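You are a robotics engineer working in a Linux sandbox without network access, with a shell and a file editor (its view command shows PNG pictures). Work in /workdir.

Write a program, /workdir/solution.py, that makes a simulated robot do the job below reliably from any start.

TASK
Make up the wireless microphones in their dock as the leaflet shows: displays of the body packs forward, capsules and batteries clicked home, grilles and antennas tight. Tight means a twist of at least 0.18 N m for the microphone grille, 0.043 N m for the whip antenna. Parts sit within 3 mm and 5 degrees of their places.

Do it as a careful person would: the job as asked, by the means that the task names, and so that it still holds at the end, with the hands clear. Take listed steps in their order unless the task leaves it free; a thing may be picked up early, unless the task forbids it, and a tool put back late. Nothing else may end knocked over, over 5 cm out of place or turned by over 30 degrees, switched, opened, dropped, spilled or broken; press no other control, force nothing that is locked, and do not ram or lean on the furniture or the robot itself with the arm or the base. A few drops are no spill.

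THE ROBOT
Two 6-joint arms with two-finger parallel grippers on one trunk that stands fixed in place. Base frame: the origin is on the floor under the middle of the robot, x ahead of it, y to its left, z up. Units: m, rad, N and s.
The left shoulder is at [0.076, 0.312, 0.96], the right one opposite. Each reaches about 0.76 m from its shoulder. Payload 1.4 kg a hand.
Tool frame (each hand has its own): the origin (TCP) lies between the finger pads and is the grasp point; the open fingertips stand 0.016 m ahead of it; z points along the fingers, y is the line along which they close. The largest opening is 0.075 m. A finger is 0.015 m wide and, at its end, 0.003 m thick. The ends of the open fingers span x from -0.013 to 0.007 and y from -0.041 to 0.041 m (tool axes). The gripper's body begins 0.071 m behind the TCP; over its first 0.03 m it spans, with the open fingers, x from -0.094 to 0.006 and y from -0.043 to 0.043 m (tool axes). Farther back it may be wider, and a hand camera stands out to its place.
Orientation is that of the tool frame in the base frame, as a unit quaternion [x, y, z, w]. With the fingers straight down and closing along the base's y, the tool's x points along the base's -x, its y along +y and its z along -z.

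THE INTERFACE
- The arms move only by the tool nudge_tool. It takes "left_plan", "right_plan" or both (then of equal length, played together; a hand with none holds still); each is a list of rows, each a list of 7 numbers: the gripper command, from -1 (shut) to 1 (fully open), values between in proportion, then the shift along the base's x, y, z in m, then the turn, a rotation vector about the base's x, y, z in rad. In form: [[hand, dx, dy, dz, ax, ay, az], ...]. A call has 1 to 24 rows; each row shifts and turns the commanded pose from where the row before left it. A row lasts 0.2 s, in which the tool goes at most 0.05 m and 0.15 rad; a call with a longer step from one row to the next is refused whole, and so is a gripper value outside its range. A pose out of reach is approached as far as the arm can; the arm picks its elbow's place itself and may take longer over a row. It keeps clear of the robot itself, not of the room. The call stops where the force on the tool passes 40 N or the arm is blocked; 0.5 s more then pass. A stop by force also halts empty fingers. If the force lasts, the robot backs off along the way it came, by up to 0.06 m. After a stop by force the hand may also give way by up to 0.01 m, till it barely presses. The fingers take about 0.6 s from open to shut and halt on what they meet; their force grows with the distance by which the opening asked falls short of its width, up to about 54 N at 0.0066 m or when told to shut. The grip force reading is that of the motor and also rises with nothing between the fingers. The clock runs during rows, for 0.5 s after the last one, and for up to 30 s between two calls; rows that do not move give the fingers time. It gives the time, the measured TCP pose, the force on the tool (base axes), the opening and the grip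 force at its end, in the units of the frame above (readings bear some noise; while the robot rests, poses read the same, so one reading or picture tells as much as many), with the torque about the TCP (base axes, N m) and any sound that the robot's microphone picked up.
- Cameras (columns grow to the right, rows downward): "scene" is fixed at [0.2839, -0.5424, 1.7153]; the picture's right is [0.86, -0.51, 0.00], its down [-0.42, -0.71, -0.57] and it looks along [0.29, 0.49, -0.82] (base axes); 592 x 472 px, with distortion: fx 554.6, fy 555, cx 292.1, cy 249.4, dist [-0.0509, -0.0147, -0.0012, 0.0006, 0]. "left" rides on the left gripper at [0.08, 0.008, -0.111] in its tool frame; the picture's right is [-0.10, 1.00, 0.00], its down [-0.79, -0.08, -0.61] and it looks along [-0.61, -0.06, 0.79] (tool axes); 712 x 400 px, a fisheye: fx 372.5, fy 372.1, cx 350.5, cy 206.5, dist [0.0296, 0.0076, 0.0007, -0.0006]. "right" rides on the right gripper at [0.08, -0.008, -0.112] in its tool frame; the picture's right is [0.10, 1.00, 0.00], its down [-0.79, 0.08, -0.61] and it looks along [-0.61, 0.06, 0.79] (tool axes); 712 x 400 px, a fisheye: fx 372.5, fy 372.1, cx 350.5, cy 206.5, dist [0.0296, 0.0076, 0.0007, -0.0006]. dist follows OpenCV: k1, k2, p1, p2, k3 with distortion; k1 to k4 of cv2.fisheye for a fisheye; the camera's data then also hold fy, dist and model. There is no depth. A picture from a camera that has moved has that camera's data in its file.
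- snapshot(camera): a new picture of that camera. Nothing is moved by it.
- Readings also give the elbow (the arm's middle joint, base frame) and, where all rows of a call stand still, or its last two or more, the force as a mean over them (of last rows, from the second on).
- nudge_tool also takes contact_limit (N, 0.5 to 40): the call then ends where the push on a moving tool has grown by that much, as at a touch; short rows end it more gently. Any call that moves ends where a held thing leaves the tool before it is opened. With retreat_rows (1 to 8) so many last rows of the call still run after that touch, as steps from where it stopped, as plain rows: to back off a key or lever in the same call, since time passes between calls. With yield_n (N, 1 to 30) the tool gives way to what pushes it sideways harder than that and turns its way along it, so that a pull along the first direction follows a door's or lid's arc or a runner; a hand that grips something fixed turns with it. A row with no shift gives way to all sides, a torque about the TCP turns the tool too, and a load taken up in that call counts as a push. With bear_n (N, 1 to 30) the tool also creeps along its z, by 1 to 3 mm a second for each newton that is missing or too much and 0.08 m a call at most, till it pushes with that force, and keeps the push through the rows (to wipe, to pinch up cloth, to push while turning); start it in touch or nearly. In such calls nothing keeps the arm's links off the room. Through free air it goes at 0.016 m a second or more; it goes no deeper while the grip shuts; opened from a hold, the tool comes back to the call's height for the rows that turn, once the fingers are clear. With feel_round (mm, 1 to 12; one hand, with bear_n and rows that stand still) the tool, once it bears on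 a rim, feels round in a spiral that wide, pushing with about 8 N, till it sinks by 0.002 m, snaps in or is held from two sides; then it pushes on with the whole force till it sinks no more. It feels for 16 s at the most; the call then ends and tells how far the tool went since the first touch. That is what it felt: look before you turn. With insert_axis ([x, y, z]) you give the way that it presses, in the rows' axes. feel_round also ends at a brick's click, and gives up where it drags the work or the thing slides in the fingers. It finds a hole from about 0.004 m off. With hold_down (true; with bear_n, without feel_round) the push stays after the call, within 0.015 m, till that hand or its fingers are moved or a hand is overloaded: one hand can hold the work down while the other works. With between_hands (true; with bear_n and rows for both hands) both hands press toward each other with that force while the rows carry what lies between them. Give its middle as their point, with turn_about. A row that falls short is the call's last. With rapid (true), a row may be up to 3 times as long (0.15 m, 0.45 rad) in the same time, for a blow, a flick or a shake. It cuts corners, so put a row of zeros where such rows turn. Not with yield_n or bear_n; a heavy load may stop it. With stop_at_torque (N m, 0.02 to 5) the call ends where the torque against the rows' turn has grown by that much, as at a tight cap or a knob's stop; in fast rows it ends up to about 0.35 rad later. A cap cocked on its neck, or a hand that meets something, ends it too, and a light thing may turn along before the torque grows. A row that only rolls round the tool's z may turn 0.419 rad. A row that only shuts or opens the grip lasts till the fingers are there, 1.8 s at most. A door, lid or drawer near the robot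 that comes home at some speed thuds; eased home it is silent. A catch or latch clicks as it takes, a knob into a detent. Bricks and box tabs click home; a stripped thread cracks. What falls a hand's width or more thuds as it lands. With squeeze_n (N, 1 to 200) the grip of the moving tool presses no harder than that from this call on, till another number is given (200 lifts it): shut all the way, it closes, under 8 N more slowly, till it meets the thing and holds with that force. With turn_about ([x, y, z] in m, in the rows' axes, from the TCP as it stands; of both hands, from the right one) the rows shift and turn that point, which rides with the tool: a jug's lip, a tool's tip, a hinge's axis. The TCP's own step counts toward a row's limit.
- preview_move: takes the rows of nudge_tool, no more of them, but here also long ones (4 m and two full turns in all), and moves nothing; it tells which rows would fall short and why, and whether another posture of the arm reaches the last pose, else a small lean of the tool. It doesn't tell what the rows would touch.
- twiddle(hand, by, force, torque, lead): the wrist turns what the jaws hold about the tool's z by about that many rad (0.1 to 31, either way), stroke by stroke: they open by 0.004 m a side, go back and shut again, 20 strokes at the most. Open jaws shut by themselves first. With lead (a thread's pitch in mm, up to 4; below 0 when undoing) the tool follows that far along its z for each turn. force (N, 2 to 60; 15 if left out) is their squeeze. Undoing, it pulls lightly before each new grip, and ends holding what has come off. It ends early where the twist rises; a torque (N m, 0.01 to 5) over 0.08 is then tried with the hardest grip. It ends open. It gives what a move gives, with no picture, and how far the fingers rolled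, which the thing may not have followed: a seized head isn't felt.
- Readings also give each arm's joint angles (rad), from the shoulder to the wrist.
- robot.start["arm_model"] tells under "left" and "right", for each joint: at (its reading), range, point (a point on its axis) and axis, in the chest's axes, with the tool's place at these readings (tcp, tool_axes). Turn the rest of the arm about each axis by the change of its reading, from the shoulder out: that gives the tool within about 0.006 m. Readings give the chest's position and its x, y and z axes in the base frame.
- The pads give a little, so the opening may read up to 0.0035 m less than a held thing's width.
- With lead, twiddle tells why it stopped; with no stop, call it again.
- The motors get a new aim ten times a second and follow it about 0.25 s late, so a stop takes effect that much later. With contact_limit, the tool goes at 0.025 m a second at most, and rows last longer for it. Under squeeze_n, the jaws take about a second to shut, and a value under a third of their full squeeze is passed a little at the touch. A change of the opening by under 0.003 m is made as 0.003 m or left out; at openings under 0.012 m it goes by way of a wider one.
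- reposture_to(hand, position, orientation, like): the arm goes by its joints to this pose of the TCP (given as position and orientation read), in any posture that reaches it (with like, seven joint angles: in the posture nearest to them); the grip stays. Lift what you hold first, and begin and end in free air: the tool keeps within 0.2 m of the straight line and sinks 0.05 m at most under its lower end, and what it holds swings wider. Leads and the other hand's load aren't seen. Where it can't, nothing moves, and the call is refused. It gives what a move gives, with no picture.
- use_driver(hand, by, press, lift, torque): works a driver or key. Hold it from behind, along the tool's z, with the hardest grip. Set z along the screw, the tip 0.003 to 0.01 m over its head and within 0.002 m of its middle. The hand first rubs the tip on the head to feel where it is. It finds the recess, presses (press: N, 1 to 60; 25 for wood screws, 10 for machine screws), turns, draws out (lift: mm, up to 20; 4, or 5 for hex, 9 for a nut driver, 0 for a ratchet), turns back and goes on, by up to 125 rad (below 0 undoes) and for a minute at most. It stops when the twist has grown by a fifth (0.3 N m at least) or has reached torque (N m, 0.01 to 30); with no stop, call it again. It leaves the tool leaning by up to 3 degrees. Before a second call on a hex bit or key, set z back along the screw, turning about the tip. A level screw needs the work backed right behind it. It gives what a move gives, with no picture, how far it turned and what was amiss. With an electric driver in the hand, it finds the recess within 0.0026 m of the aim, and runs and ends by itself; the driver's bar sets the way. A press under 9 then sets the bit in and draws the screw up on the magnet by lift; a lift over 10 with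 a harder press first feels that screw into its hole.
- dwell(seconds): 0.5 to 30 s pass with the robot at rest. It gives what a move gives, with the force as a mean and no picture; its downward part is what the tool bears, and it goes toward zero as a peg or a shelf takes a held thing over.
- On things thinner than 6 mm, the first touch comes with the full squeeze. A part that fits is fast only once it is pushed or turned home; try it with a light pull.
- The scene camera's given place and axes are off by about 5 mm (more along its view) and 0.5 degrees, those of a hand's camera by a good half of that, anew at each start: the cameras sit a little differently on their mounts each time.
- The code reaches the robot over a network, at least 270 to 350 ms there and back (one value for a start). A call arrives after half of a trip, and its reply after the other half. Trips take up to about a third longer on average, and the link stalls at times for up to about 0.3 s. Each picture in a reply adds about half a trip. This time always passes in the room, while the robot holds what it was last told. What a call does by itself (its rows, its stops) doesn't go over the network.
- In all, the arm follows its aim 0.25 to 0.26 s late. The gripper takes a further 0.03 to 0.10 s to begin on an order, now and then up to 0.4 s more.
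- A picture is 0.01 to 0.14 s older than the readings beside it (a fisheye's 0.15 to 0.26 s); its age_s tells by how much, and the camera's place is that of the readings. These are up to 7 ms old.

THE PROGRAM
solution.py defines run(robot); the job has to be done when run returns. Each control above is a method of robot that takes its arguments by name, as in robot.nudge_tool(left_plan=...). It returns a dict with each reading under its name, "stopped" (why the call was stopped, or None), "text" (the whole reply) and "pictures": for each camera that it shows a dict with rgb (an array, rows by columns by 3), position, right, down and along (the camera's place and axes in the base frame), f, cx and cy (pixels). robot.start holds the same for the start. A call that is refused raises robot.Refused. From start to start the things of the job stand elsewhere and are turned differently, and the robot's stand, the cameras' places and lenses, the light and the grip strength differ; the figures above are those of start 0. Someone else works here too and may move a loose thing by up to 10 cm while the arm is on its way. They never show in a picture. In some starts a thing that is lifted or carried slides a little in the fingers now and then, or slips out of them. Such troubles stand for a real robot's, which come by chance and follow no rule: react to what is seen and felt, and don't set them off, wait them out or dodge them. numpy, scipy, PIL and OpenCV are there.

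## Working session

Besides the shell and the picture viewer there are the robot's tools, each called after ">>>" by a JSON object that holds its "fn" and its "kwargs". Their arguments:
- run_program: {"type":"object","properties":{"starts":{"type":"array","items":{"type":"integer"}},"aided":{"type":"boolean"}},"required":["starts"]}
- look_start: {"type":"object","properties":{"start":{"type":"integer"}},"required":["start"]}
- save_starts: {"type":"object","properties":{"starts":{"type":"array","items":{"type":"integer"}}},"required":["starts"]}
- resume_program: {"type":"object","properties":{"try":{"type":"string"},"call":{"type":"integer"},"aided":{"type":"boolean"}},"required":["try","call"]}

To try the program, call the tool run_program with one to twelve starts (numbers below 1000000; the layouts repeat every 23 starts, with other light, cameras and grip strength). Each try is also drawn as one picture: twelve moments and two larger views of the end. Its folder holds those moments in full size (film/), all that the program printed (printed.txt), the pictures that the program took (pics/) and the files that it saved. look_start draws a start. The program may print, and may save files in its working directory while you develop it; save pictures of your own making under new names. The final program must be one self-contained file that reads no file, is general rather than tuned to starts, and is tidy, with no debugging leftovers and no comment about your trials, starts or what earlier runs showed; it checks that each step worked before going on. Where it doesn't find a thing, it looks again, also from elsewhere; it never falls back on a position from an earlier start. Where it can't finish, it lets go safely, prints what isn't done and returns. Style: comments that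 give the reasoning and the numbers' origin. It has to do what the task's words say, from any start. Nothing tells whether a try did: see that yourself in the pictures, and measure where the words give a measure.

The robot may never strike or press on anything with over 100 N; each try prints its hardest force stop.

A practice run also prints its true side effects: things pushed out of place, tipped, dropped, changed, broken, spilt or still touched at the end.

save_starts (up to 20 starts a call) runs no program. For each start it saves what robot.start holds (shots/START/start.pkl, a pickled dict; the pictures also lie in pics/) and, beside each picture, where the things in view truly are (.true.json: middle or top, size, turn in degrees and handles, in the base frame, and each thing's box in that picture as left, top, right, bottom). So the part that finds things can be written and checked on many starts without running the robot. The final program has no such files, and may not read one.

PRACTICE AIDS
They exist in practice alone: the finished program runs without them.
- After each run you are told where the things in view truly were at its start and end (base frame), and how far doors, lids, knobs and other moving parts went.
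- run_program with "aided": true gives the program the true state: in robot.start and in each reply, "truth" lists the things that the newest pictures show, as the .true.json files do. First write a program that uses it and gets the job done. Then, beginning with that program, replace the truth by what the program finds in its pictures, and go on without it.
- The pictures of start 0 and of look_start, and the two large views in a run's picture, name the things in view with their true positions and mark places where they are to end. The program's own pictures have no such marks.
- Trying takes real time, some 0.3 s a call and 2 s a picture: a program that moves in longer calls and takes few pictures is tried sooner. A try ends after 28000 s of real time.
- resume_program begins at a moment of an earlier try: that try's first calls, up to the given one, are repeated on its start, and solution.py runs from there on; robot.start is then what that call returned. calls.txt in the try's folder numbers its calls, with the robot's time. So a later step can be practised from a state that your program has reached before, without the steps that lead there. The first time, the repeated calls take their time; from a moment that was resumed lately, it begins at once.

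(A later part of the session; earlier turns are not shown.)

```bash
cd /workdir && cat > /tmp/a.py <<'E'
import sys; sys.path[:0]=['dev']
from offline import *
globals().update(load())
L=pickle.load(open('runs/013_start17/log.pkl','rb'))
print(len(L))
for i in range(98,len(L)):
    n,kw,r=L[i]
    t=[x for x in r.get('truth',[]) if 'capsule' in x['name'] or 'handle' in x['name']]
    print(i+1,n,r.get('time'),[(x['name'][-7:],x['centre'],x['tilt']) for x in t if x['centre'][2]>.8], r.get('left_joint angles'), r.get('left_mean force'), r.get('left_wrist_torque'))
print([k for k in L[-2][2]])
print(L[-2][2]['text'][:1500])
E
python3 /tmp/a.py; cat runs/013_start17/calls.txt | tail -5 | cut -c1-200
```

```text
108
99 snapshot None [(' handle', [0.609, 0.105, 0.834], 0), ('capsule', [0.609, 0.104, 0.933], 3)] None None None
100 nudge_tool 151.2 [(' handle', [0.61, 0.104, 0.834], 1), ('capsule', [0.61, 0.104, 0.925], 4)] [0.34, 0.572, 0.0, 2.054, -0.967, 1.56, -0.007] [0.13, 0.41, 2.34] [0.03, 0.06, -0.04]
101 nudge_tool 152.7 [(' handle', [0.61, 0.104, 0.834], 1), ('capsule', [0.611, 0.104, 0.923], 4)] [0.337, 0.586, 0.0, 2.058, -0.993, 1.559, -0.007] [-1.0, 0.44, 2.72] [0.02, 0.09, 0.04]
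102 nudge_tool 154.1 [(' handle', [0.611, 0.104, 0.834], 1), ('capsule', [0.611, 0.104, 0.923], 5)] [0.335, 0.592, 0.0, 2.058, -1.005, 1.557, -0.007] [-0.82, 0.0, 2.99] [0.01, 0.07, 0.02]
103 nudge_tool 155.8 [(' handle', [0.611, 0.104, 0.834], 2), ('capsule', [0.612, 0.104, 0.923], 5)] [0.333, 0.6, 0.0, 2.058, -1.026, 1.557, -0.007] [-1.85, 0.18, 3.09] [0.04, 0.06, 0.01]
104 nudge_tool 157.5 [(' handle', [0.61, 0.104, 0.834], 1), ('capsule', [0.61, 0.105, 0.922], 4)] [0.333, 0.583, 0.0, 2.058, -0.979, 1.553, -0.007] [1.34, -0.6, 2.59] [0.03, -0.01, 0.03]
105 nudge_tool 159.1 [(' handle', [0.61, 0.104, 0.834], 0), ('capsule', [0.609, 0.105, 0.922], 4)] [0.333, 0.585, 0.0, 2.065, -0.981, 1.552, -0.009] [0.89, -0.75, 7.86] [-0.01, -0.04, 0.0]
106 nudge_tool 160.8 [(' handle', [0.609, 0.104, 0.834], 0), ('capsule', [0.609, 0.105, 0.922], 4)] [0.335, 0.588, 0.0, 2.065, -0.974, 1.555, 0.0] [0.36, 0.0, 11.71] [0.0, -0.11, 0.0]
107 nudge_tool 162.5 [(' handle', [0.609, 0.105, 0.834], 0), ('capsule', [0.609, 0.105, 0.921], 1)] [0.335, 0.59, 0.0, 2.073, -0.969, 1.555, 0.002] [0.13, -0.22, 15.98] [0.0, -0.14, -0.01]
108 nudge_tool 164.9 [(' handle', [0.609, 0.105, 0.834], 1), ('capsule', [0.607, 0.105, 0.921], 1)] [0.335, 0.595, 0.0, 2.086, -1.051, 1.555, 0.002] [0.98, -0.59, 19.04] [0.06, 0.1, 0.01]
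['stopped', 'text', 'time', 'left_position', 'left_orientation', 'left_contact_force', 'left_mean force', 'left_wrist_torque', 'left_width', 'left_grasp_force', 'left_joint angles', 'left_elbow', 'right_position', 'right_orientation', 'right_contact_force', 'right_mean force', 'right_wrist_torque', 'right_width', 'right_grasp_force', 'right_joint angles', 'right_elbow', "left joints allow a turn about the tool's z of", 'chest position', 'chest axes', 'heard', 'truth']
time: 162.5
left_position: [0.5938, 0.1111, 0.9164]
left_orientation: [0.13, 0.738, -0.117, 0.652]
left_contact_force: [0.0, -0.2, 16.5]
left_mean force: [0.13, -0.22, 15.98]
left_wrist_torque: [0.0, -0.14, -0.01]
left_width: 0.0196
left_grasp_force: 26.8
left_joint angles: [0.335, 0.59, 0.0, 2.073, -0.969, 1.555, 0.002]
left_elbow: [0.2178, 0.245, 1.1792]
right_position: [0.2418, -0.4796, 1.03]
right_orientation: [0.002, 1.0, -0.007, -0.002]
right_contact_force: [0.4, 0.0, -2.3]
right_mean force: [0.75, 0.13, -1.1]
right_wrist_torque: [-0.05, 0.05, -0.05]
right_width: 0.0749
right_grasp_force: 0.1
right_joint angles: [-0.665, 0.073, 0.0, 1.552, 1.511, 1.583, -0.661]
right_elbow: [0.091, -0.324, 1.2229]
left joints allow a turn about the tool's z of: [2.094, -2.094]
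chest position: [-0.0004, 0.0, 0.9601]
chest axes: [[1.0, 0.0, 0.0003], [0.0, 1.0, 0.0001], [-0.0003, -0.0001, 1.0]]
heard: snap
104 157.5 s nudge_tool
105 159.1 s nudge_tool
106 160.8 s nudge_tool
107 162.5 s nudge_tool
108 164.9 s nudge_tool
```

```bash
cd /workdir && cat > dev/an13.py <<'E'
from offline import *
globals().update(load())
np.set_printoptions(precision=3,suppress=True)
def track(L,side,start):
    def rd(r): return pose(Rotation.from_quat(r[side+'_orientation']).as_matrix(),r[side+'_position'])
    aim=rd(start); out=[]
    for i,(n,kw,r) in enumerate(L):
        if n=='snapshot': continue
        for row in kw.get(side+'_plan',[]): aim=moved(aim,np.array(row[1:]))
        a=r[side+'_joint angles']; m=1 if side=='left' else -1
        q=np.array([-m*a[0],a[1],a[3],a[4],m*(a[5]-np.pi/2),-m*a[6]])
        out.append((i+1,aim,rd(r),q,r))
        if r['stopped']: aim=rd(r)
    return out
if __name__=='__main__':
    L=pickle.load(open('runs/013_start17/log.pkl','rb'))
    for k,aim,T,q,r in track(L,'left',Fake(17).start)[-9:]:
        F=np.array(r['left_mean force']); tau=-jacobian('left',q).T@np.r_[F,r['left_wrist_torque']]
        print(k,'gap',gap(aim,T),'dq',joints_for('left',aim)-q,'tau',tau)
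E
python3 dev/an13.py
```

```text
100 gap [-0.001  0.    -0.004  0.009  0.006  0.   ] dq [-0.002  0.008  0.005 -0.004  0.001  0.004] tau [-0.206  1.223  0.886  0.484 -0.032 -0.031]
101 gap [-0.001  0.001 -0.007  0.011  0.016 -0.005] dq [ 0.002  0.007  0.003  0.009 -0.006  0.004] tau [-0.087  1.376  0.74   0.482 -0.051  0.011]
102 gap [-0.002  0.002 -0.014  0.016  0.033 -0.002] dq [ 0.004  0.012  0.005  0.018 -0.005  0.004] tau [0.136 1.558 0.948 0.59  0.028 0.028]
103 gap [-0.003  0.002 -0.018  0.021  0.045 -0.002] dq [ 0.002  0.016  0.006  0.026 -0.004  0.004] tau [0.243 1.586 0.732 0.557 0.065 0.003]
104 gap [-0.016  0.007 -0.045  0.053  0.143  0.001] dq [ 0.002  0.017  0.029  0.107 -0.     0.004] tau [ 0.04   1.472  1.418  0.705 -0.015 -0.025]
105 gap [-0.037  0.014 -0.09   0.101  0.29   0.001] dq [0.002 0.048 0.048 0.21  0.001 0.001] tau [0.235 4.395 3.488 1.96  0.068 0.011]
106 gap [-0.06   0.023 -0.129  0.146  0.423  0.002] dq [ 0.004  0.08   0.063  0.305 -0.002  0.001] tau [-0.068  6.54   4.9    2.869 -0.021 -0.042]
107 gap [-0.091  0.033 -0.164  0.194  0.562  0.003] dq [ 0.004  0.113  0.081  0.401 -0.002  0.001] tau [ 0.103  8.866  6.561  3.871  0.037 -0.039]
108 gap [-0.127  0.046 -0.209  0.272  0.76  -0.002] dq [ 0.004  0.143  0.094  0.573 -0.002  0.009] tau [ 0.12  10.353  7.78   4.468  0.028 -0.009]
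```

```bash
cd /workdir && python3 dev/ovs.py 013 2 2.2 200,0,520,220 7 16 17 28
```

```text
(no output)
```

View /workdir/view/a.png

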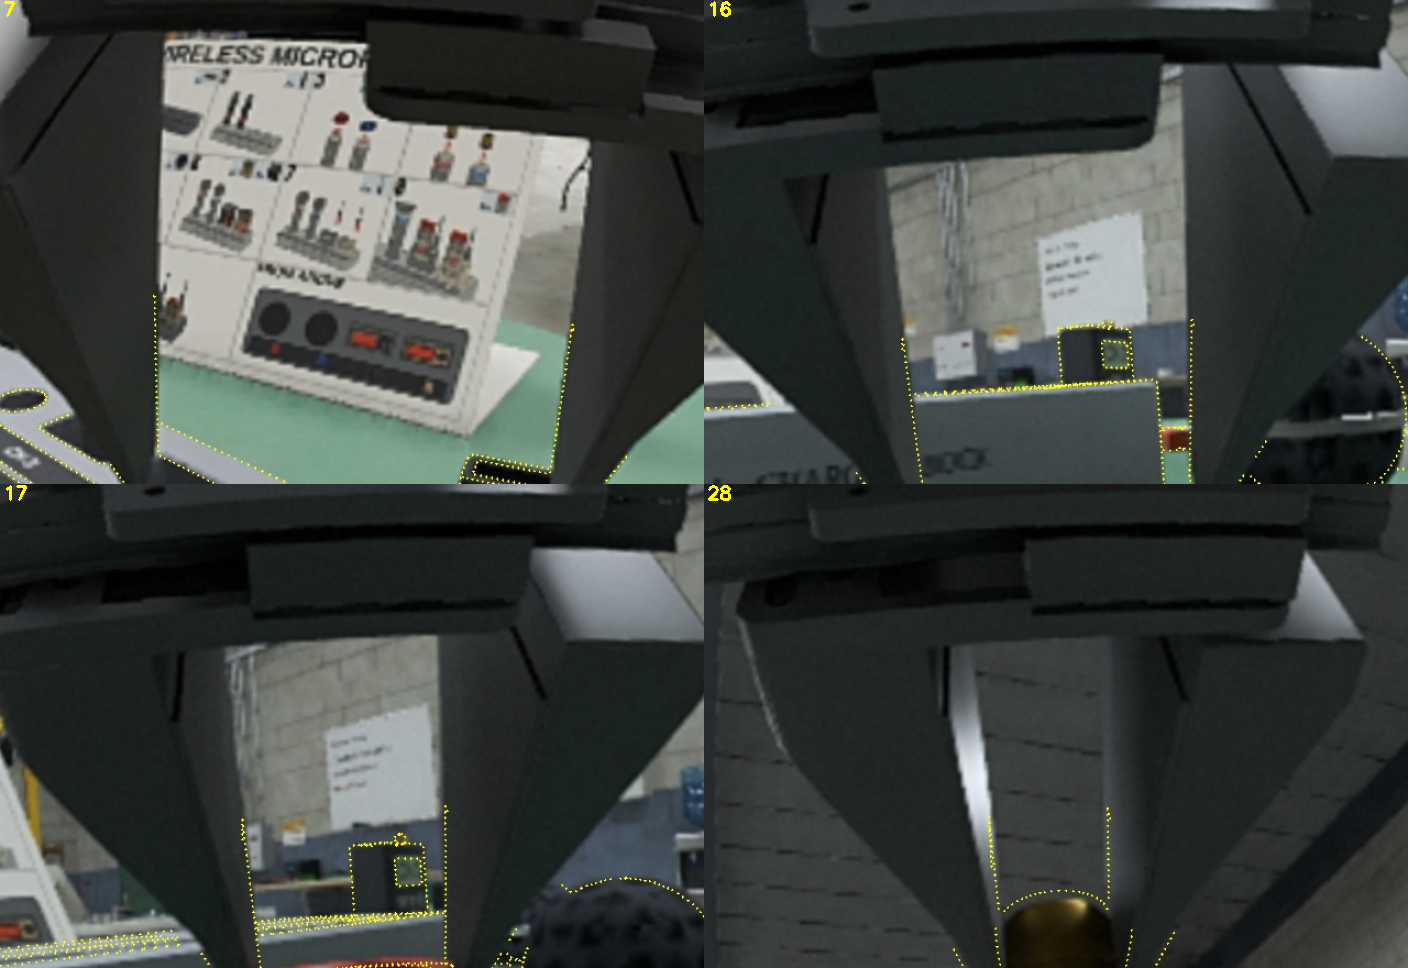

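```bash
cd /workdir && python3 dev/ovs.py 013 2 3 240,160,480,300 7 16 17 28 21 26
```

```text
(no output)
```

View /workdir/view/a.png

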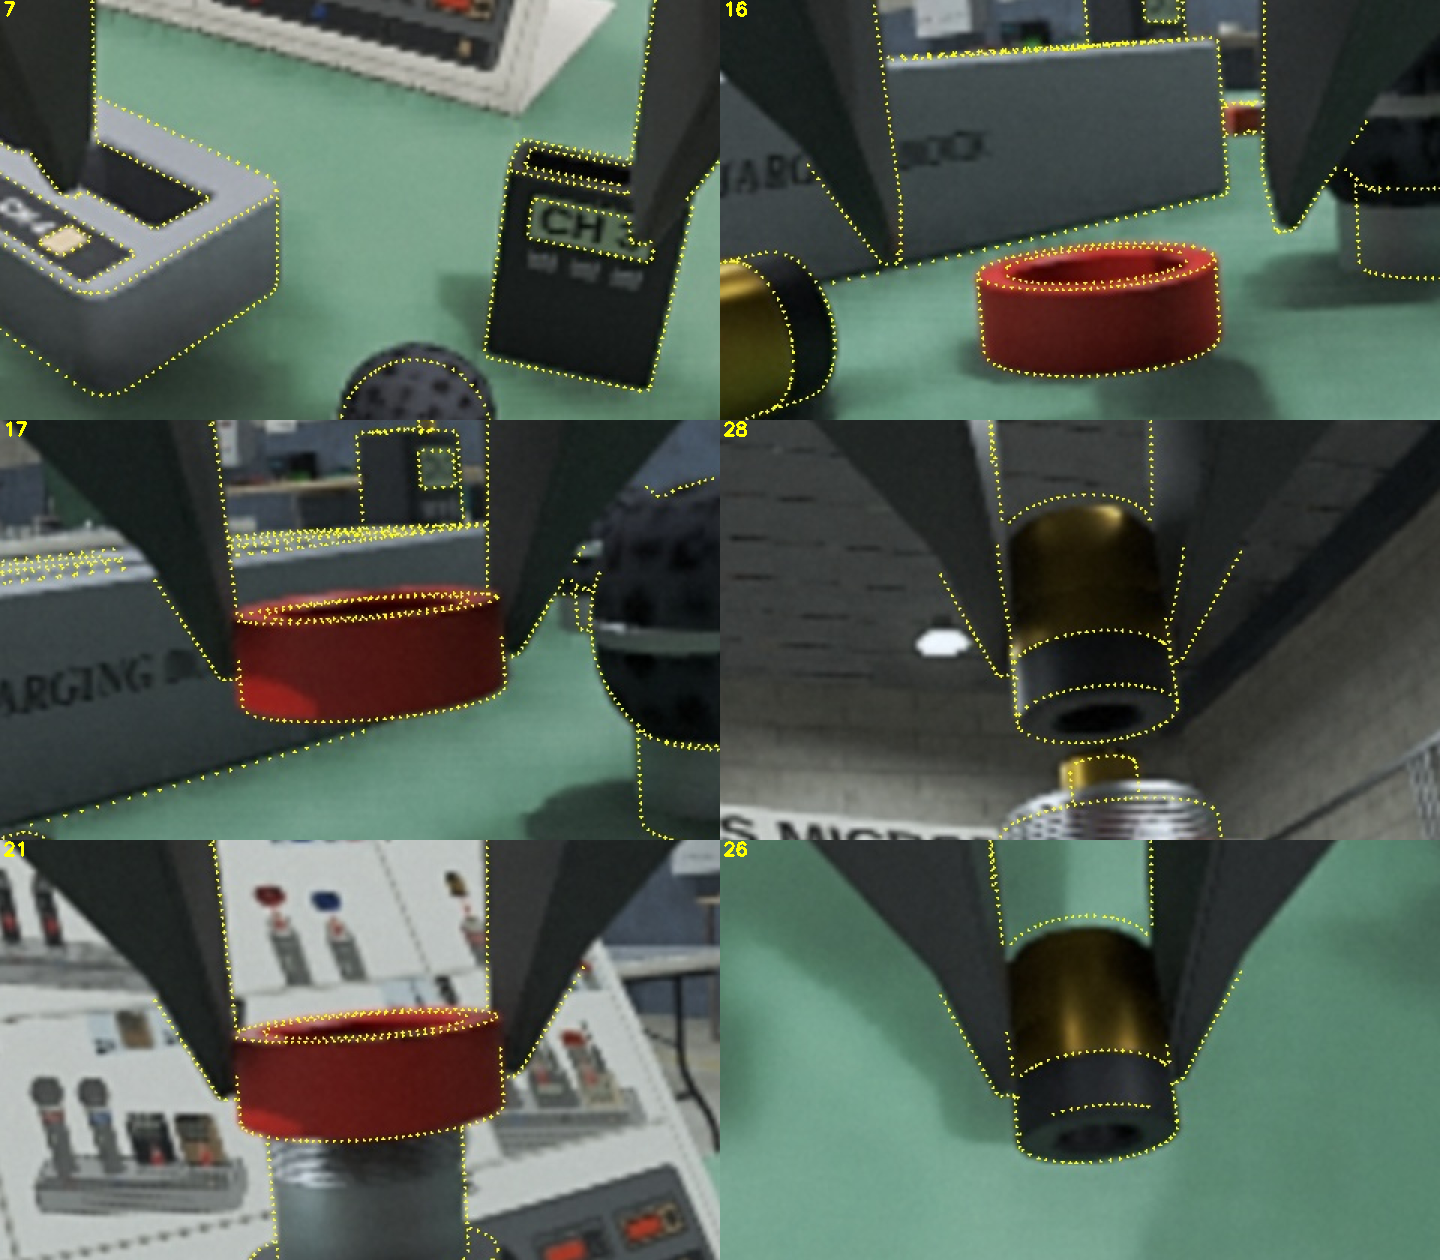

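```bash
cd /workdir && python3 - <<'E'
import re
s=open('src/b_shapes.py').read()
a=s.index("HOLDER = Shape"); b=s.index("def body_pack")
s=s[:a]+'''HOLDER = Shape('holder', [block(84.3, 28.2, 4, 0, 15.7, (225, 223, 220))]
               + [patch((x - 8, x + 8), (-19, 19), 15.7, (130, 130, 125), trust=0.5) for x in (18, 62)])
HANDLE = Shape('handle', [lathe([(15, 0), (17, 135)], (55, 55, 62)),
                          lathe([(12.4, 135), (12.4, 153.5), (11, 155.5)], (150, 155, 160)), tube(4.4, 155.5, 163, GOLD)])
RED_RING = Shape('red ring', [tube(17.5, 0, 12, (200, 45, 35)), spot(13.5, 12, (90, 70, 55), trust=0.5)])
BLUE_RING = Shape('blue ring', [tube(17.5, 0, 12, (45, 100, 210)), spot(13.5, 12, (45, 80, 110), trust=0.5)])
CAPSULE = Shape('capsule', [tube(10, 0, 7, (45, 45, 48)), lathe([(10, 7), (10, 24), (8, 26)], GOLD)])
GRILLE = Shape('grille', [lathe([(17.5, 13), (20.6, 17), (23, 23), (23.6, 31), (23.1, 39), (21, 46), (15.3, 52), (4, 56)],
                                (50, 50, 56), rounding=(7, 16)), tube(17.3, 0, 13, (85, 115, 95), trust=0.3)])
ANTENNA = Shape('antenna', [lathe([(6.4, 0), (6.4, 30), (2.1, 39)], (15, 15, 15)), tube(2, 39, 84, (15, 15, 15))])
BATTERY = Shape('battery', [block(18, 7, 2, 0, 49, (225, 222, 218)), block(18, 7, 2, 49, 63, (240, 85, 45))])


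'''+s[b:]
s=s.replace("block(32, 12, 3, 0, 82, colour), tube(3, 82, 89, GOLD, at=(22, 0)),\n                        patch((-27, 10), (-7, 7), 82,","block(32, 12, 3, 0, 81, colour), tube(3, 81, 89, GOLD, at=(21.5, 0)),\n                        patch((-27.5, 9.5), (-7, 7), 81,")
a=s.index("def ball("); b=s.index("def block(")
s=s[:a]+s[b:]
open('src/b_shapes.py','w').write(s)
s=open('src/d_arm.py').read()
s=s.replace("12.0, 12.0, 12.0]","10.0, 10.0, 10.0]")
s=s.replace("sounds += reply['text']","sounds += reply.get('heard') or ''")
open('src/d_arm.py','w').write(s)
s=open('src/f_plan.py').read()
s=s.replace("2 / 137","2 / 135").replace("((33, 0),), (DEEP","((31, 0),), (DEEP")
open('src/f_plan.py','w').write(s)
E
cat >> dev/dbg.py <<'E'
def _ids(robot):
    ids = {k: v for k, v in globals().items() if isinstance(v, (Shape, Grasps)) or (isinstance(v, type) and v.__module__ == Shape.__module__)}
    ids.update({'f0': FINGERS[0], 'f1': FINGERS[1], 'robot': robot}); return ids
def checkpoint(robot, obj):
    back = {id(v): k for k, v in _ids(robot).items()}
    class P(pickle.Pickler):
        def persistent_id(s, o): return back.get(id(o))
    with open('ck%d.pkl' % robot.n, 'wb') as f: P(f).dump(obj)
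    print('CHECKPOINT', robot.n)
def restore(robot, run, n):
    import glob; ids = _ids(robot)
    class U(pickle.Unpickler):
        def persistent_load(s, k): return ids[k]
    robot.n = n
    return U(open(glob.glob('/workdir/runs/%s*/ck%d.pkl' % (run, n))[0], 'rb')).load()
def tr(world, *things):
    out = []
    for thing in things:
        c = [t for t in world.robot.truth or [] if TRUE_SHAPES.get(t['name']) is thing.shape]
        t = min(c, key=lambda t: np.linalg.norm(t['centre'] - thing.middle)) if c else None
        out.append('%s(%.0f %.0f %.0f y%.0f t%.0f)' % (thing.name[:6], *np.array(t['centre']) * 1e3, t['yaw'], t['tilt']) if t else '-')
    return ' '.join(out)
E
sed -i "s/if name == 'snapshot': s.truth = r.get('truth'); s.picture/s.truth = r.get('truth'); s.last = r\n            if name == 'snapshot': s.picture/" dev/dbg.py
sed -i "s/if not l.startswith(('time', 'left_', 'right_', 'chest', 'taken'))/if not l.startswith(('time', 'left', 'right', 'chest', 'taken'))/" dev/dbg.py
cat > dev/x4.py <<'E'
def probe(arm, seat, heights, *watch, **kw):
    thing = arm.load
    for h in heights:
        said = arm.follow(arm.line(H.tool_for(arm, seat() @ shift(0, 0, h * MM))), speed=0.25, free=False, rest=2, **kw)
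        print('   aim %.0f at' % h, gap(thing.T, seat()) * 1e3, 'F', arm.force, 'w %.1f' % (arm.width * 1e3), tr(H.world, thing, *watch))
    return said
def survey(w, robot):
    for arm, s in zip(w.arms, (1, -1)):
        for hd, r, z, t, roll in ((-0.5, 0.36, 0.97, 15, 0), (-0.55, 0.45, 0.96, 35, -0.5), (0.1, 0.42, 0.95, 25, -0.7), (-0.6, 0.54, 0.93, 50, 0.1)):
            T = shift(BASE[arm.side][0] + r * np.cos(hd), BASE[arm.side][1] + s * r * np.sin(hd), z) @ leaning(s * (hd + roll), t * DEG)
            H.travel(arm, arm.joints(T)); v = w.snap(arm); things_from_truth(w, robot.truth); w.look(arm, v)
        H.park(arm)
def run(robot):
    global H
    robot = Spy(robot); w = World(robot); H = Hands(w); things_from_truth(w, robot.truth)
    try:
        survey(w, robot)
        dock = w.all(DOCK)[0]; handle = w.all(HANDLE)[0]
        base = lambda: dock.T @ shift(SOCKETS[0][0] * MM, SOCKETS[0][1] * MM, 0.010)
        arm, spin = H.fetch(handle, base, 0.036, 40)
        seat = lambda: base() @ spin
        H.line_up(arm, seat, 0.036, 1 * MM)
        probe(arm, seat, (20, 0, -4))
        H.let_go(arm, dock, spread_of((0.5, 0.5, .2), (.2, .2, 0.1)), inverse(dock.T) @ seat()); w.look(arm); print(vs_truth(w, handle))
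        for shape, z, entry, sq, hs in ((RED_RING, 135, 20, 15, (8, 0, -3)), (CAPSULE, 155.5, 8, 30, (0,)), (GRILLE, 147, 36, 30, (25, 15, 10, 5, 0, -5))):
            thing = min(w.all(shape), key=lambda t: -t.middle[1])
            base = lambda: handle.T @ shift(0, 0, z * MM)
            arm, spin = H.fetch(thing, base, entry * MM, sq)
            seat = lambda: base() @ spin
            H.line_up(arm, seat, entry * MM, 0.5 * MM); print(vs_truth(w, thing))
            checkpoint(robot, (w, arm, thing, handle, spin))
            probe(arm, seat, hs, handle)
            if shape is CAPSULE:
                for f in (8, 12, 16, 19):
                    if 'snap' in probe(arm, seat, (0,), push=(-f * UP, seat()[:3, 3])): break
                arm.follow([arm.joints(H.tool_for(arm, seat()))], free=False)
            if shape is GRILLE: break
            H.let_go(arm, handle, spread_of(.3, (.3, .3, 0.1)), inverse(handle.T) @ seat()); w.look(arm); print(vs_truth(w, thing))
        w.look(arm)
        checkpoint(robot, (w, arm, thing, handle, spin))
    finally:
        pickle.dump(robot.log, open('log.pkl', 'wb'))
E
dev/build.sh dev/x4.py
```

```text
(no output)
```

>>> {"fn": "run_program", "kwargs": {"starts": [17], "aided": true}}

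```text
start 17: the program crashed; ended at 160 s after 108 calls; force stops 0; side effects: radio capsule1 is still touched; picture: runs/014_start17/film.png
truly, at the start (base frame, m): charging dock middle [0.605, -0.018, 0.765], turned -88.0 degrees; microphone handle middle [0.477, 0.207, 0.758], turned -93.0 degrees; red channel ring middle [0.472, -0.031, 0.748], turned -81.0 degrees; microphone handle middle [0.658, 0.235, 0.758], turned -102.0 degrees; blue channel ring middle [0.409, 0.045, 0.748], turned 44.0 degrees; black body pack middle [0.696, -0.288, 0.786], turned -70.0 degrees; beige body pack middle [0.439, -0.49, 0.786], turned 59.0 degrees; microphone capsule middle [0.484, 0.026, 0.752], turned 101.0 degrees; microphone grille middle [0.455, -0.103, 0.77], turned -102.0 degrees; microphone capsule middle [0.458, 0.137, 0.752], turned 41.0 degrees; microphone grille middle [0.598, -0.286, 0.77], turned -166.0 degrees; whip antenna middle [0.489, -0.281, 0.788], turned -90.0 degrees; slim battery middle [0.422, -0.199, 0.749], turned -32.0 degrees; whip antenna middle [0.488, -0.321, 0.788], turned -90.0 degrees; slim battery middle [0.69, -0.389, 0.749], turned 143.0 degrees; parts holder middle [0.488, -0.343, 0.75], turned -90.0 degrees
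truly, at the end (base frame, m): charging dock middle [0.605, -0.018, 0.765], turned -88.0 degrees; microphone handle middle [0.609, 0.104, 0.834], turned -68.0 degrees; red channel ring middle [0.616, 0.104, 0.906], turned -60.0 degrees; microphone handle middle [0.658, 0.235, 0.758], turned -102.0 degrees; blue channel ring middle [0.409, 0.045, 0.748], turned 44.0 degrees; black body pack middle [0.696, -0.288, 0.786], turned -70.0 degrees; beige body pack middle [0.439, -0.49, 0.786], turned 59.0 degrees; microphone capsule middle [0.484, 0.026, 0.752], turned 101.0 degrees; microphone grille middle [0.455, -0.103, 0.77], turned -102.0 degrees; microphone capsule middle [0.607, 0.105, 0.934], turned 164.0 degrees; microphone grille middle [0.598, -0.286, 0.77], turned -166.0 degrees; whip antenna middle [0.489, -0.281, 0.788], turned -90.0 degrees; slim battery middle [0.422, -0.199, 0.749], turned -32.0 degrees; whip antenna middle [0.488, -0.321, 0.788], turned -90.0 degrees; slim battery middle [0.69, -0.389, 0.749], turned 143.0 degrees; leaflet middle [0.895, 0.056, 0.875], turned -79.0 degrees
   19.2 -22.5 -61.1  -0.3] F [-0.2  0.1  4.1] w 34.7 red ri(620 101 914 y-55 t3) handle(610 104 834 y-68 t1)
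   look 21 [72] left 0.1s poor:handle 84/0.50, red ring 72/0.22
true red ring c=[0.616, 0.104, 0.906] z=[0.885, 0.928] yaw -58.0 tilt 44; est-true [ -9.    1.2 -12.6]
  leg left tilt 80 g 72 cost 0.5 0.9 to [606.9 105.3 907.9]
   look 22 [75] left 0.1s poor:handle 42/0.36
   look 23 [78] left 0.1s 
   shut: width 19.2 (want 20.0) miss [  3.2  -1.1   2.9  -4.7 -13.2   2.1]
   look 24 [86] left 0.1s 
   in hand [ 0.9  0.1  1.9 -1.  49.3  5.3] width 19.2
   look 25 [89] left 0.1s poor:red ring 67/0.46, finger 18/0.54
   look 26 [93] left 0.1s poor:red ring 69/0.52
   line up [ 0.6 -0.5  1.   0.6 -3.8  0.4]
   look 27 [98] left 0.1s poor:red ring 70/0.47
   line up [ 0.9  0.   0.9  2.3 -3.7  1.3]
   look 28 [103] left 0.1s poor:red ring 68/0.43
   line up [ 0.6 -0.1  0.8  1.6 -3.3 -1. ]
true capsule c=[0.607, 0.105, 0.935] z=[0.921, 0.948] yaw 163.0 tilt 4; est-true [-1.3 -0.1 -0.5]
CHECKPOINT 103
   aim 0 at [  2.2  -0.9  13.3  -8.6 -24.    2.4] F [0.2 0.6 3.2] w 19.2 capsul(609 104 935 y164 t6) handle(610 104 834 y-68 t1)
   aim 0 at [ -0.5  -0.4   7.4  -4.2 -16.1   0.2] F [-2.6  0.1  9.9] w 19.2 capsul(608 105 934 y164 t6)
   aim 0 at [ -0.6  -0.9   5.3  -0.5 -11.2   0.2] F [-3.1  1.1 12.4] w 19.2 capsul(608 105 934 y164 t6)
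   aim 0 at [-1.2  0.3  0.9  5.8  3.9  1.5] F [-1.5 -0.2 18.2] w 19.2 capsul(609 105 935 y164 t6)
   [108] stops so far: 1 | stopped in row 3 (left hand): the arm was blocked; the commanded pose is now the measured one
Traceback (most recent call last):
  File "solution.py", line 1382, in run
    if 'snap' in probe(arm, seat, (0,), push=(-f * UP, seat()[:3, 3])): break
                 ~~~~~^^^^^^^^^^^^^^^^^^^^^^^^^^^^^^^^^^^^^^^^^^^^^^^^
  File "solution.py", line 1351, in probe
    said = arm.follow(arm.line(H.tool_for(arm, seat() @ shift(0, 0, h * MM))), speed=0.25, free=False, rest=2, **kw)
  File "solution.py", line 779, in follow
    said = self.play_rows(self.rows(path, speed, push) + [[self.grip] + [0.0] * 6] * rest)
  File "solution.py", line 774, in play_rows
    raise Stopped(reply['stopped'])
<run_path>.Stopped: stopped in row 3 (left hand): the arm was blocked; the commanded pose is now the measured one
```

```bash
cd /workdir && grep -v "^   look" runs/014_start17/printed.txt | head -24 | cut -c1-200; python3 dev/ovs.py 014 2 2 200,130,520,370 13 14 18 19 20 21
```

```text
  leg left tilt 90 g 125 cost 1.0 1.7 to [608.8 104.5 751.9]
   shut: width 33.3 (want 33.0) miss [-0.7  0.2 -3.3 -3.   2.9  4.4]
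   in hand [ -0.1  -0.   -4.    1.2 -44.9  -4.5] width 33.3
   line up [-0.6  0.5 -0.9  5.4  5.1 -3. ]
   aim 20 at [  1.9  -0.5  21.7  -3.8 -11.5   5.5] F [-1.4  0.6 -0.3] w 33.3 handle(610 106 856 y-68 t1)
   aim 0 at [ 0.1 -1.7 -0.5 -4.9 -3.8  1.5] F [-2.4  1.5  0.2] w 33.3 handle(610 104 834 y-68 t1)
   aim -4 at [ 0.8 -1.4 -0.8 -6.1 -7.1  1.7] F [-3.7  2.6  1.3] w 33.3 handle(610 104 834 y-68 t1)
true handle c=[0.609, 0.104, 0.834] z=[0.752, 0.915] yaw -68.0 tilt 0; est-true [-0.8  0.2 -0.6]
  leg left tilt 50 g 66 cost 1.1 1.1 to [608.2 104.3 886.9]
   shut: width 35.0 (want 35.0) miss [ 0.9  0.9  0.8  4.  -5.4  1.2]
   in hand [  0.6   0.1   1.    8.4  41.2 -10.4] width 35.0
   line up [-1.1  0.9 -1.8 15.9 27.2  1. ]
   line up [-0.   0.1 -0.3  2.7 -2.7  0.5]
true red ring c=[0.609, 0.104, 0.918] z=[0.909, 0.927] yaw -57.0 tilt 7; est-true [-2.5  1.8  0.5]
CHECKPOINT 66
   aim 8 at [  5.9  -2.5  20.1 -14.6 -32.   -5.4] F [-0.6  0.2  2.8] w 34.7 red ri(615 101 915 y-56 t2) handle(609 104 834 y-68 t0)
   aim 0 at [  9.2  -3.5  19.3 -21.9 -53.4  -2.8] F [-2.2  0.5  4.3] w 34.7 red ri(618 101 914 y-55 t2) handle(610 104 834 y-68 t1)
   aim -3 at [ 10.4  -4.   19.2 -22.5 -61.1  -0.3] F [-0.2  0.1  4.1] w 34.7 red ri(620 101 914 y-55 t3) handle(610 104 834 y-68 t1)
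true red ring c=[0.616, 0.104, 0.906] z=[0.885, 0.928] yaw -58.0 tilt 44; est-true [ -9.    1.2 -12.6]
  leg left tilt 80 g 72 cost 0.5 0.9 to [606.9 105.3 907.9]
   shut: width 19.2 (want 20.0) miss [  3.2  -1.1   2.9  -4.7 -13.2   2.1]
   in hand [ 0.9  0.1  1.9 -1.  49.3  5.3] width 19.2
   line up [ 0.6 -0.5  1.   0.6 -3.8  0.4]
   line up [ 0.9  0.   0.9  2.3 -3.7  1.3]
```

View /workdir/view/a.png

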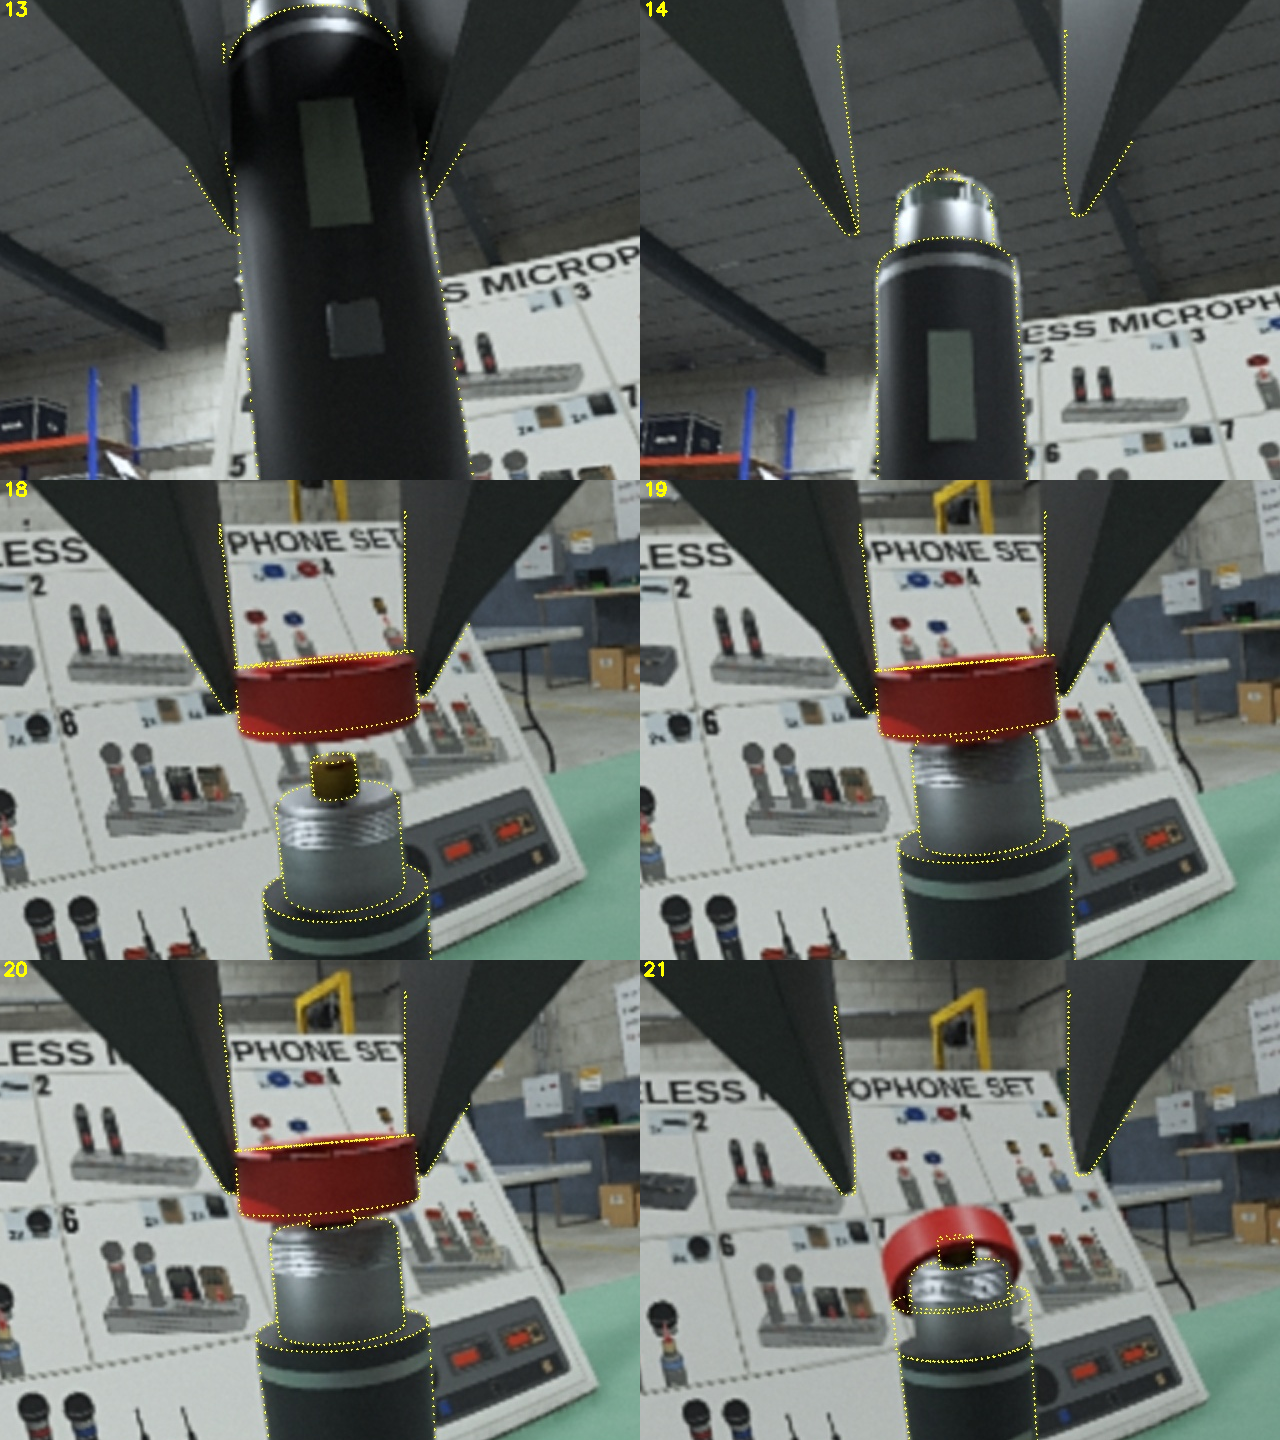

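```bash
cd /workdir && cat > dev/x5.py <<'E'
def run(robot):
    global H
    robot = Spy(robot); w, arm, thing, handle, spin = restore(robot, '014', 103); H = Hands(w)
    np.set_printoptions(precision=3)
    arm.follow(arm.line(shift(0, 0, -0.003) @ arm.T), speed=0.25, free=False)
    q0 = arm.q.copy(); p = thing.T[:3, 3]
    def go(f, speed=1):
        try: arm.follow([q0], push=(-f * UP, p), free=False, rest=2, speed=speed); ok = 'ok'; aim = arm.aim
        except Stopped as e: ok = str(e)[:40]
        print(f, ok, 'F', robot.last['left_mean force'], 'gap', gap(arm.aim, arm.read), 'dq', joints_for('left', arm.aim) - arm.q, tr(w, thing, handle)); return ok == 'ok'
    for f in (6, 12, 15, 16, 17, 18, 19, 20, 21, 22, 23, 24, 26, 28):
        if not go(f): break
    go(0); go(14)
    for k in range(3):
        r = robot.nudge_tool(left_plan=[[-1, 0, 0, 0, 0, 0, 0]] * 10, bear_n=25, insert_axis=[0, 0, -1], hold_down=True); arm.take(r)
        print('bear', r['stopped'], r['left_contact_force'], r.get('left_mean force'), r['left_position'], r['time'], tr(w, thing, handle))
E
dev/build.sh dev/x5.py
```

```text
(no output)
```

>>> {"fn": "resume_program", "kwargs": {"try": "014_start17", "call": 103, "aided": true}}

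```text
start 17: the program crashed; ended at 186 s after 15 calls; force stops 0; side effects: radio capsule1 is still touched; picture: runs/015_start17/film.png
truly, at the start (base frame, m): charging dock middle [0.605, -0.018, 0.765], turned -88.0 degrees; microphone handle middle [0.477, 0.207, 0.758], turned -93.0 degrees; red channel ring middle [0.472, -0.031, 0.748], turned -81.0 degrees; microphone handle middle [0.658, 0.235, 0.758], turned -102.0 degrees; blue channel ring middle [0.409, 0.045, 0.748], turned 44.0 degrees; black body pack middle [0.696, -0.288, 0.786], turned -70.0 degrees; beige body pack middle [0.439, -0.49, 0.786], turned 59.0 degrees; microphone capsule middle [0.484, 0.026, 0.752], turned 101.0 degrees; microphone grille middle [0.455, -0.103, 0.77], turned -102.0 degrees; microphone capsule middle [0.458, 0.137, 0.752], turned 41.0 degrees; microphone grille middle [0.598, -0.286, 0.77], turned -166.0 degrees; whip antenna middle [0.489, -0.281, 0.788], turned -90.0 degrees; slim battery middle [0.422, -0.199, 0.749], turned -32.0 degrees; whip antenna middle [0.488, -0.321, 0.788], turned -90.0 degrees; slim battery middle [0.69, -0.389, 0.749], turned 143.0 degrees; parts holder middle [0.488, -0.343, 0.75], turned -90.0 degrees
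truly, at the end (base frame, m): charging dock middle [0.605, -0.018, 0.765], turned -88.0 degrees; microphone handle middle [0.609, 0.105, 0.834], turned -67.0 degrees; red channel ring middle [0.609, 0.105, 0.893], turned -36.0 degrees; microphone handle middle [0.658, 0.235, 0.758], turned -102.0 degrees; blue channel ring middle [0.409, 0.045, 0.748], turned 44.0 degrees; black body pack middle [0.696, -0.288, 0.786], turned -70.0 degrees; beige body pack middle [0.439, -0.49, 0.786], turned 59.0 degrees; microphone capsule middle [0.484, 0.026, 0.752], turned 101.0 degrees; microphone grille middle [0.455, -0.103, 0.77], turned -102.0 degrees; microphone capsule middle [0.474, 0.154, 0.764], turned -12.0 degrees; microphone grille middle [0.598, -0.286, 0.77], turned -166.0 degrees; whip antenna middle [0.489, -0.281, 0.788], turned -90.0 degrees; slim battery middle [0.422, -0.199, 0.749], turned -32.0 degrees; whip antenna middle [0.488, -0.321, 0.788], turned -90.0 degrees; slim battery middle [0.69, -0.389, 0.749], turned 143.0 degrees; parts holder middle [0.488, -0.343, 0.75], turned -90.0 degrees
 dq [ 0.002  0.113  0.081  0.361 -0.007  0.   ] capsul(604 105 932 y164 t4) handle(611 104 834 y-68 t1)
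17 ok F [-2.66, 0.9, 17.36] gap [-0.089  0.032 -0.165  0.194  0.562 -0.005] dq [ 0.004  0.117  0.08   0.397 -0.01  -0.002] capsul(604 105 932 y164 t4) handle(611 104 834 y-69 t1)
18 ok F [-3.5, 1.22, 17.66] gap [-0.097  0.035 -0.173  0.205  0.593 -0.005] dq [ 0.003  0.123  0.087  0.417 -0.009 -0.001] capsul(604 105 932 y164 t4) handle(611 104 834 y-69 t2)
19 ok F [-1.05, 0.35, 2.53] gap [-0.015  0.004 -0.011  0.021  0.063 -0.002] dq [-0.002  0.001  0.01   0.055 -0.001 -0.001] capsul(513 139 767 y-16 t109) handle(609 105 834 y-67 t0)
20 ok F [-0.77, 1.04, 3.1] gap [-0.005 -0.    -0.008  0.009  0.011 -0.006] dq [-0.006  0.016  0.007 -0.01   0.003  0.003] capsul(501 145 766 y-14 t105) handle(609 105 834 y-67 t0)
21 ok F [-1.69, 1.53, 5.12] gap [-0.008  0.001 -0.015  0.016  0.041 -0.006] dq [-0.004  0.034 -0.004  0.014 -0.     0.002] capsul(497 146 766 y-14 t104) handle(609 105 834 y-67 t0)
22 ok F [-5.13, 1.79, 9.01] gap [-0.017  0.005 -0.022  0.026  0.074 -0.003] dq [-0.003  0.037  0.008  0.033 -0.     0.001] capsul(497 145 766 y-15 t104) handle(609 105 834 y-67 t0)
23 ok F [-5.34, 2.07, 11.39] gap [-0.02   0.006 -0.028  0.038  0.082 -0.001] dq [-0.008  0.057  0.007  0.025  0.011  0.   ] capsul(491 148 765 y-15 t103) handle(609 105 834 y-67 t0)
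24 ok F [-7.12, 2.83, 14.16] gap [-0.027  0.008 -0.034  0.046  0.108 -0.004] dq [-0.005  0.068  0.011  0.038  0.006  0.003] capsul(490 148 765 y-14 t103) handle(609 105 834 y-67 t0)
26 ok F [-9.21, 3.63, 20.56] gap [-0.044  0.015 -0.046  0.067  0.164 -0.007] dq [-0.005  0.081  0.031  0.066  0.005  0.007] capsul(489 148 765 y-14 t102) handle(609 105 834 y-67 t0)
   [118] stops so far: 1 | stopped in row 7 (left hand): the arm was blocked (hand on something outside); the commanded pose is now the measured one
Traceback (most recent call last):
  File "solution.py", line 1359, in run
    if not go(f): break
           ~~^^^
  File "solution.py", line 1357, in go
    print(f, ok, 'F', robot.last['left_mean force'], 'gap', gap(arm.aim, arm.read), 'dq', joints_for('left', arm.aim) - arm.q, tr(w, thing, handle)); return ok == 'ok'
                      ~~~~~~~~~~^^^^^^^^^^^^^^^^^^^
KeyError: 'left_mean force'
```

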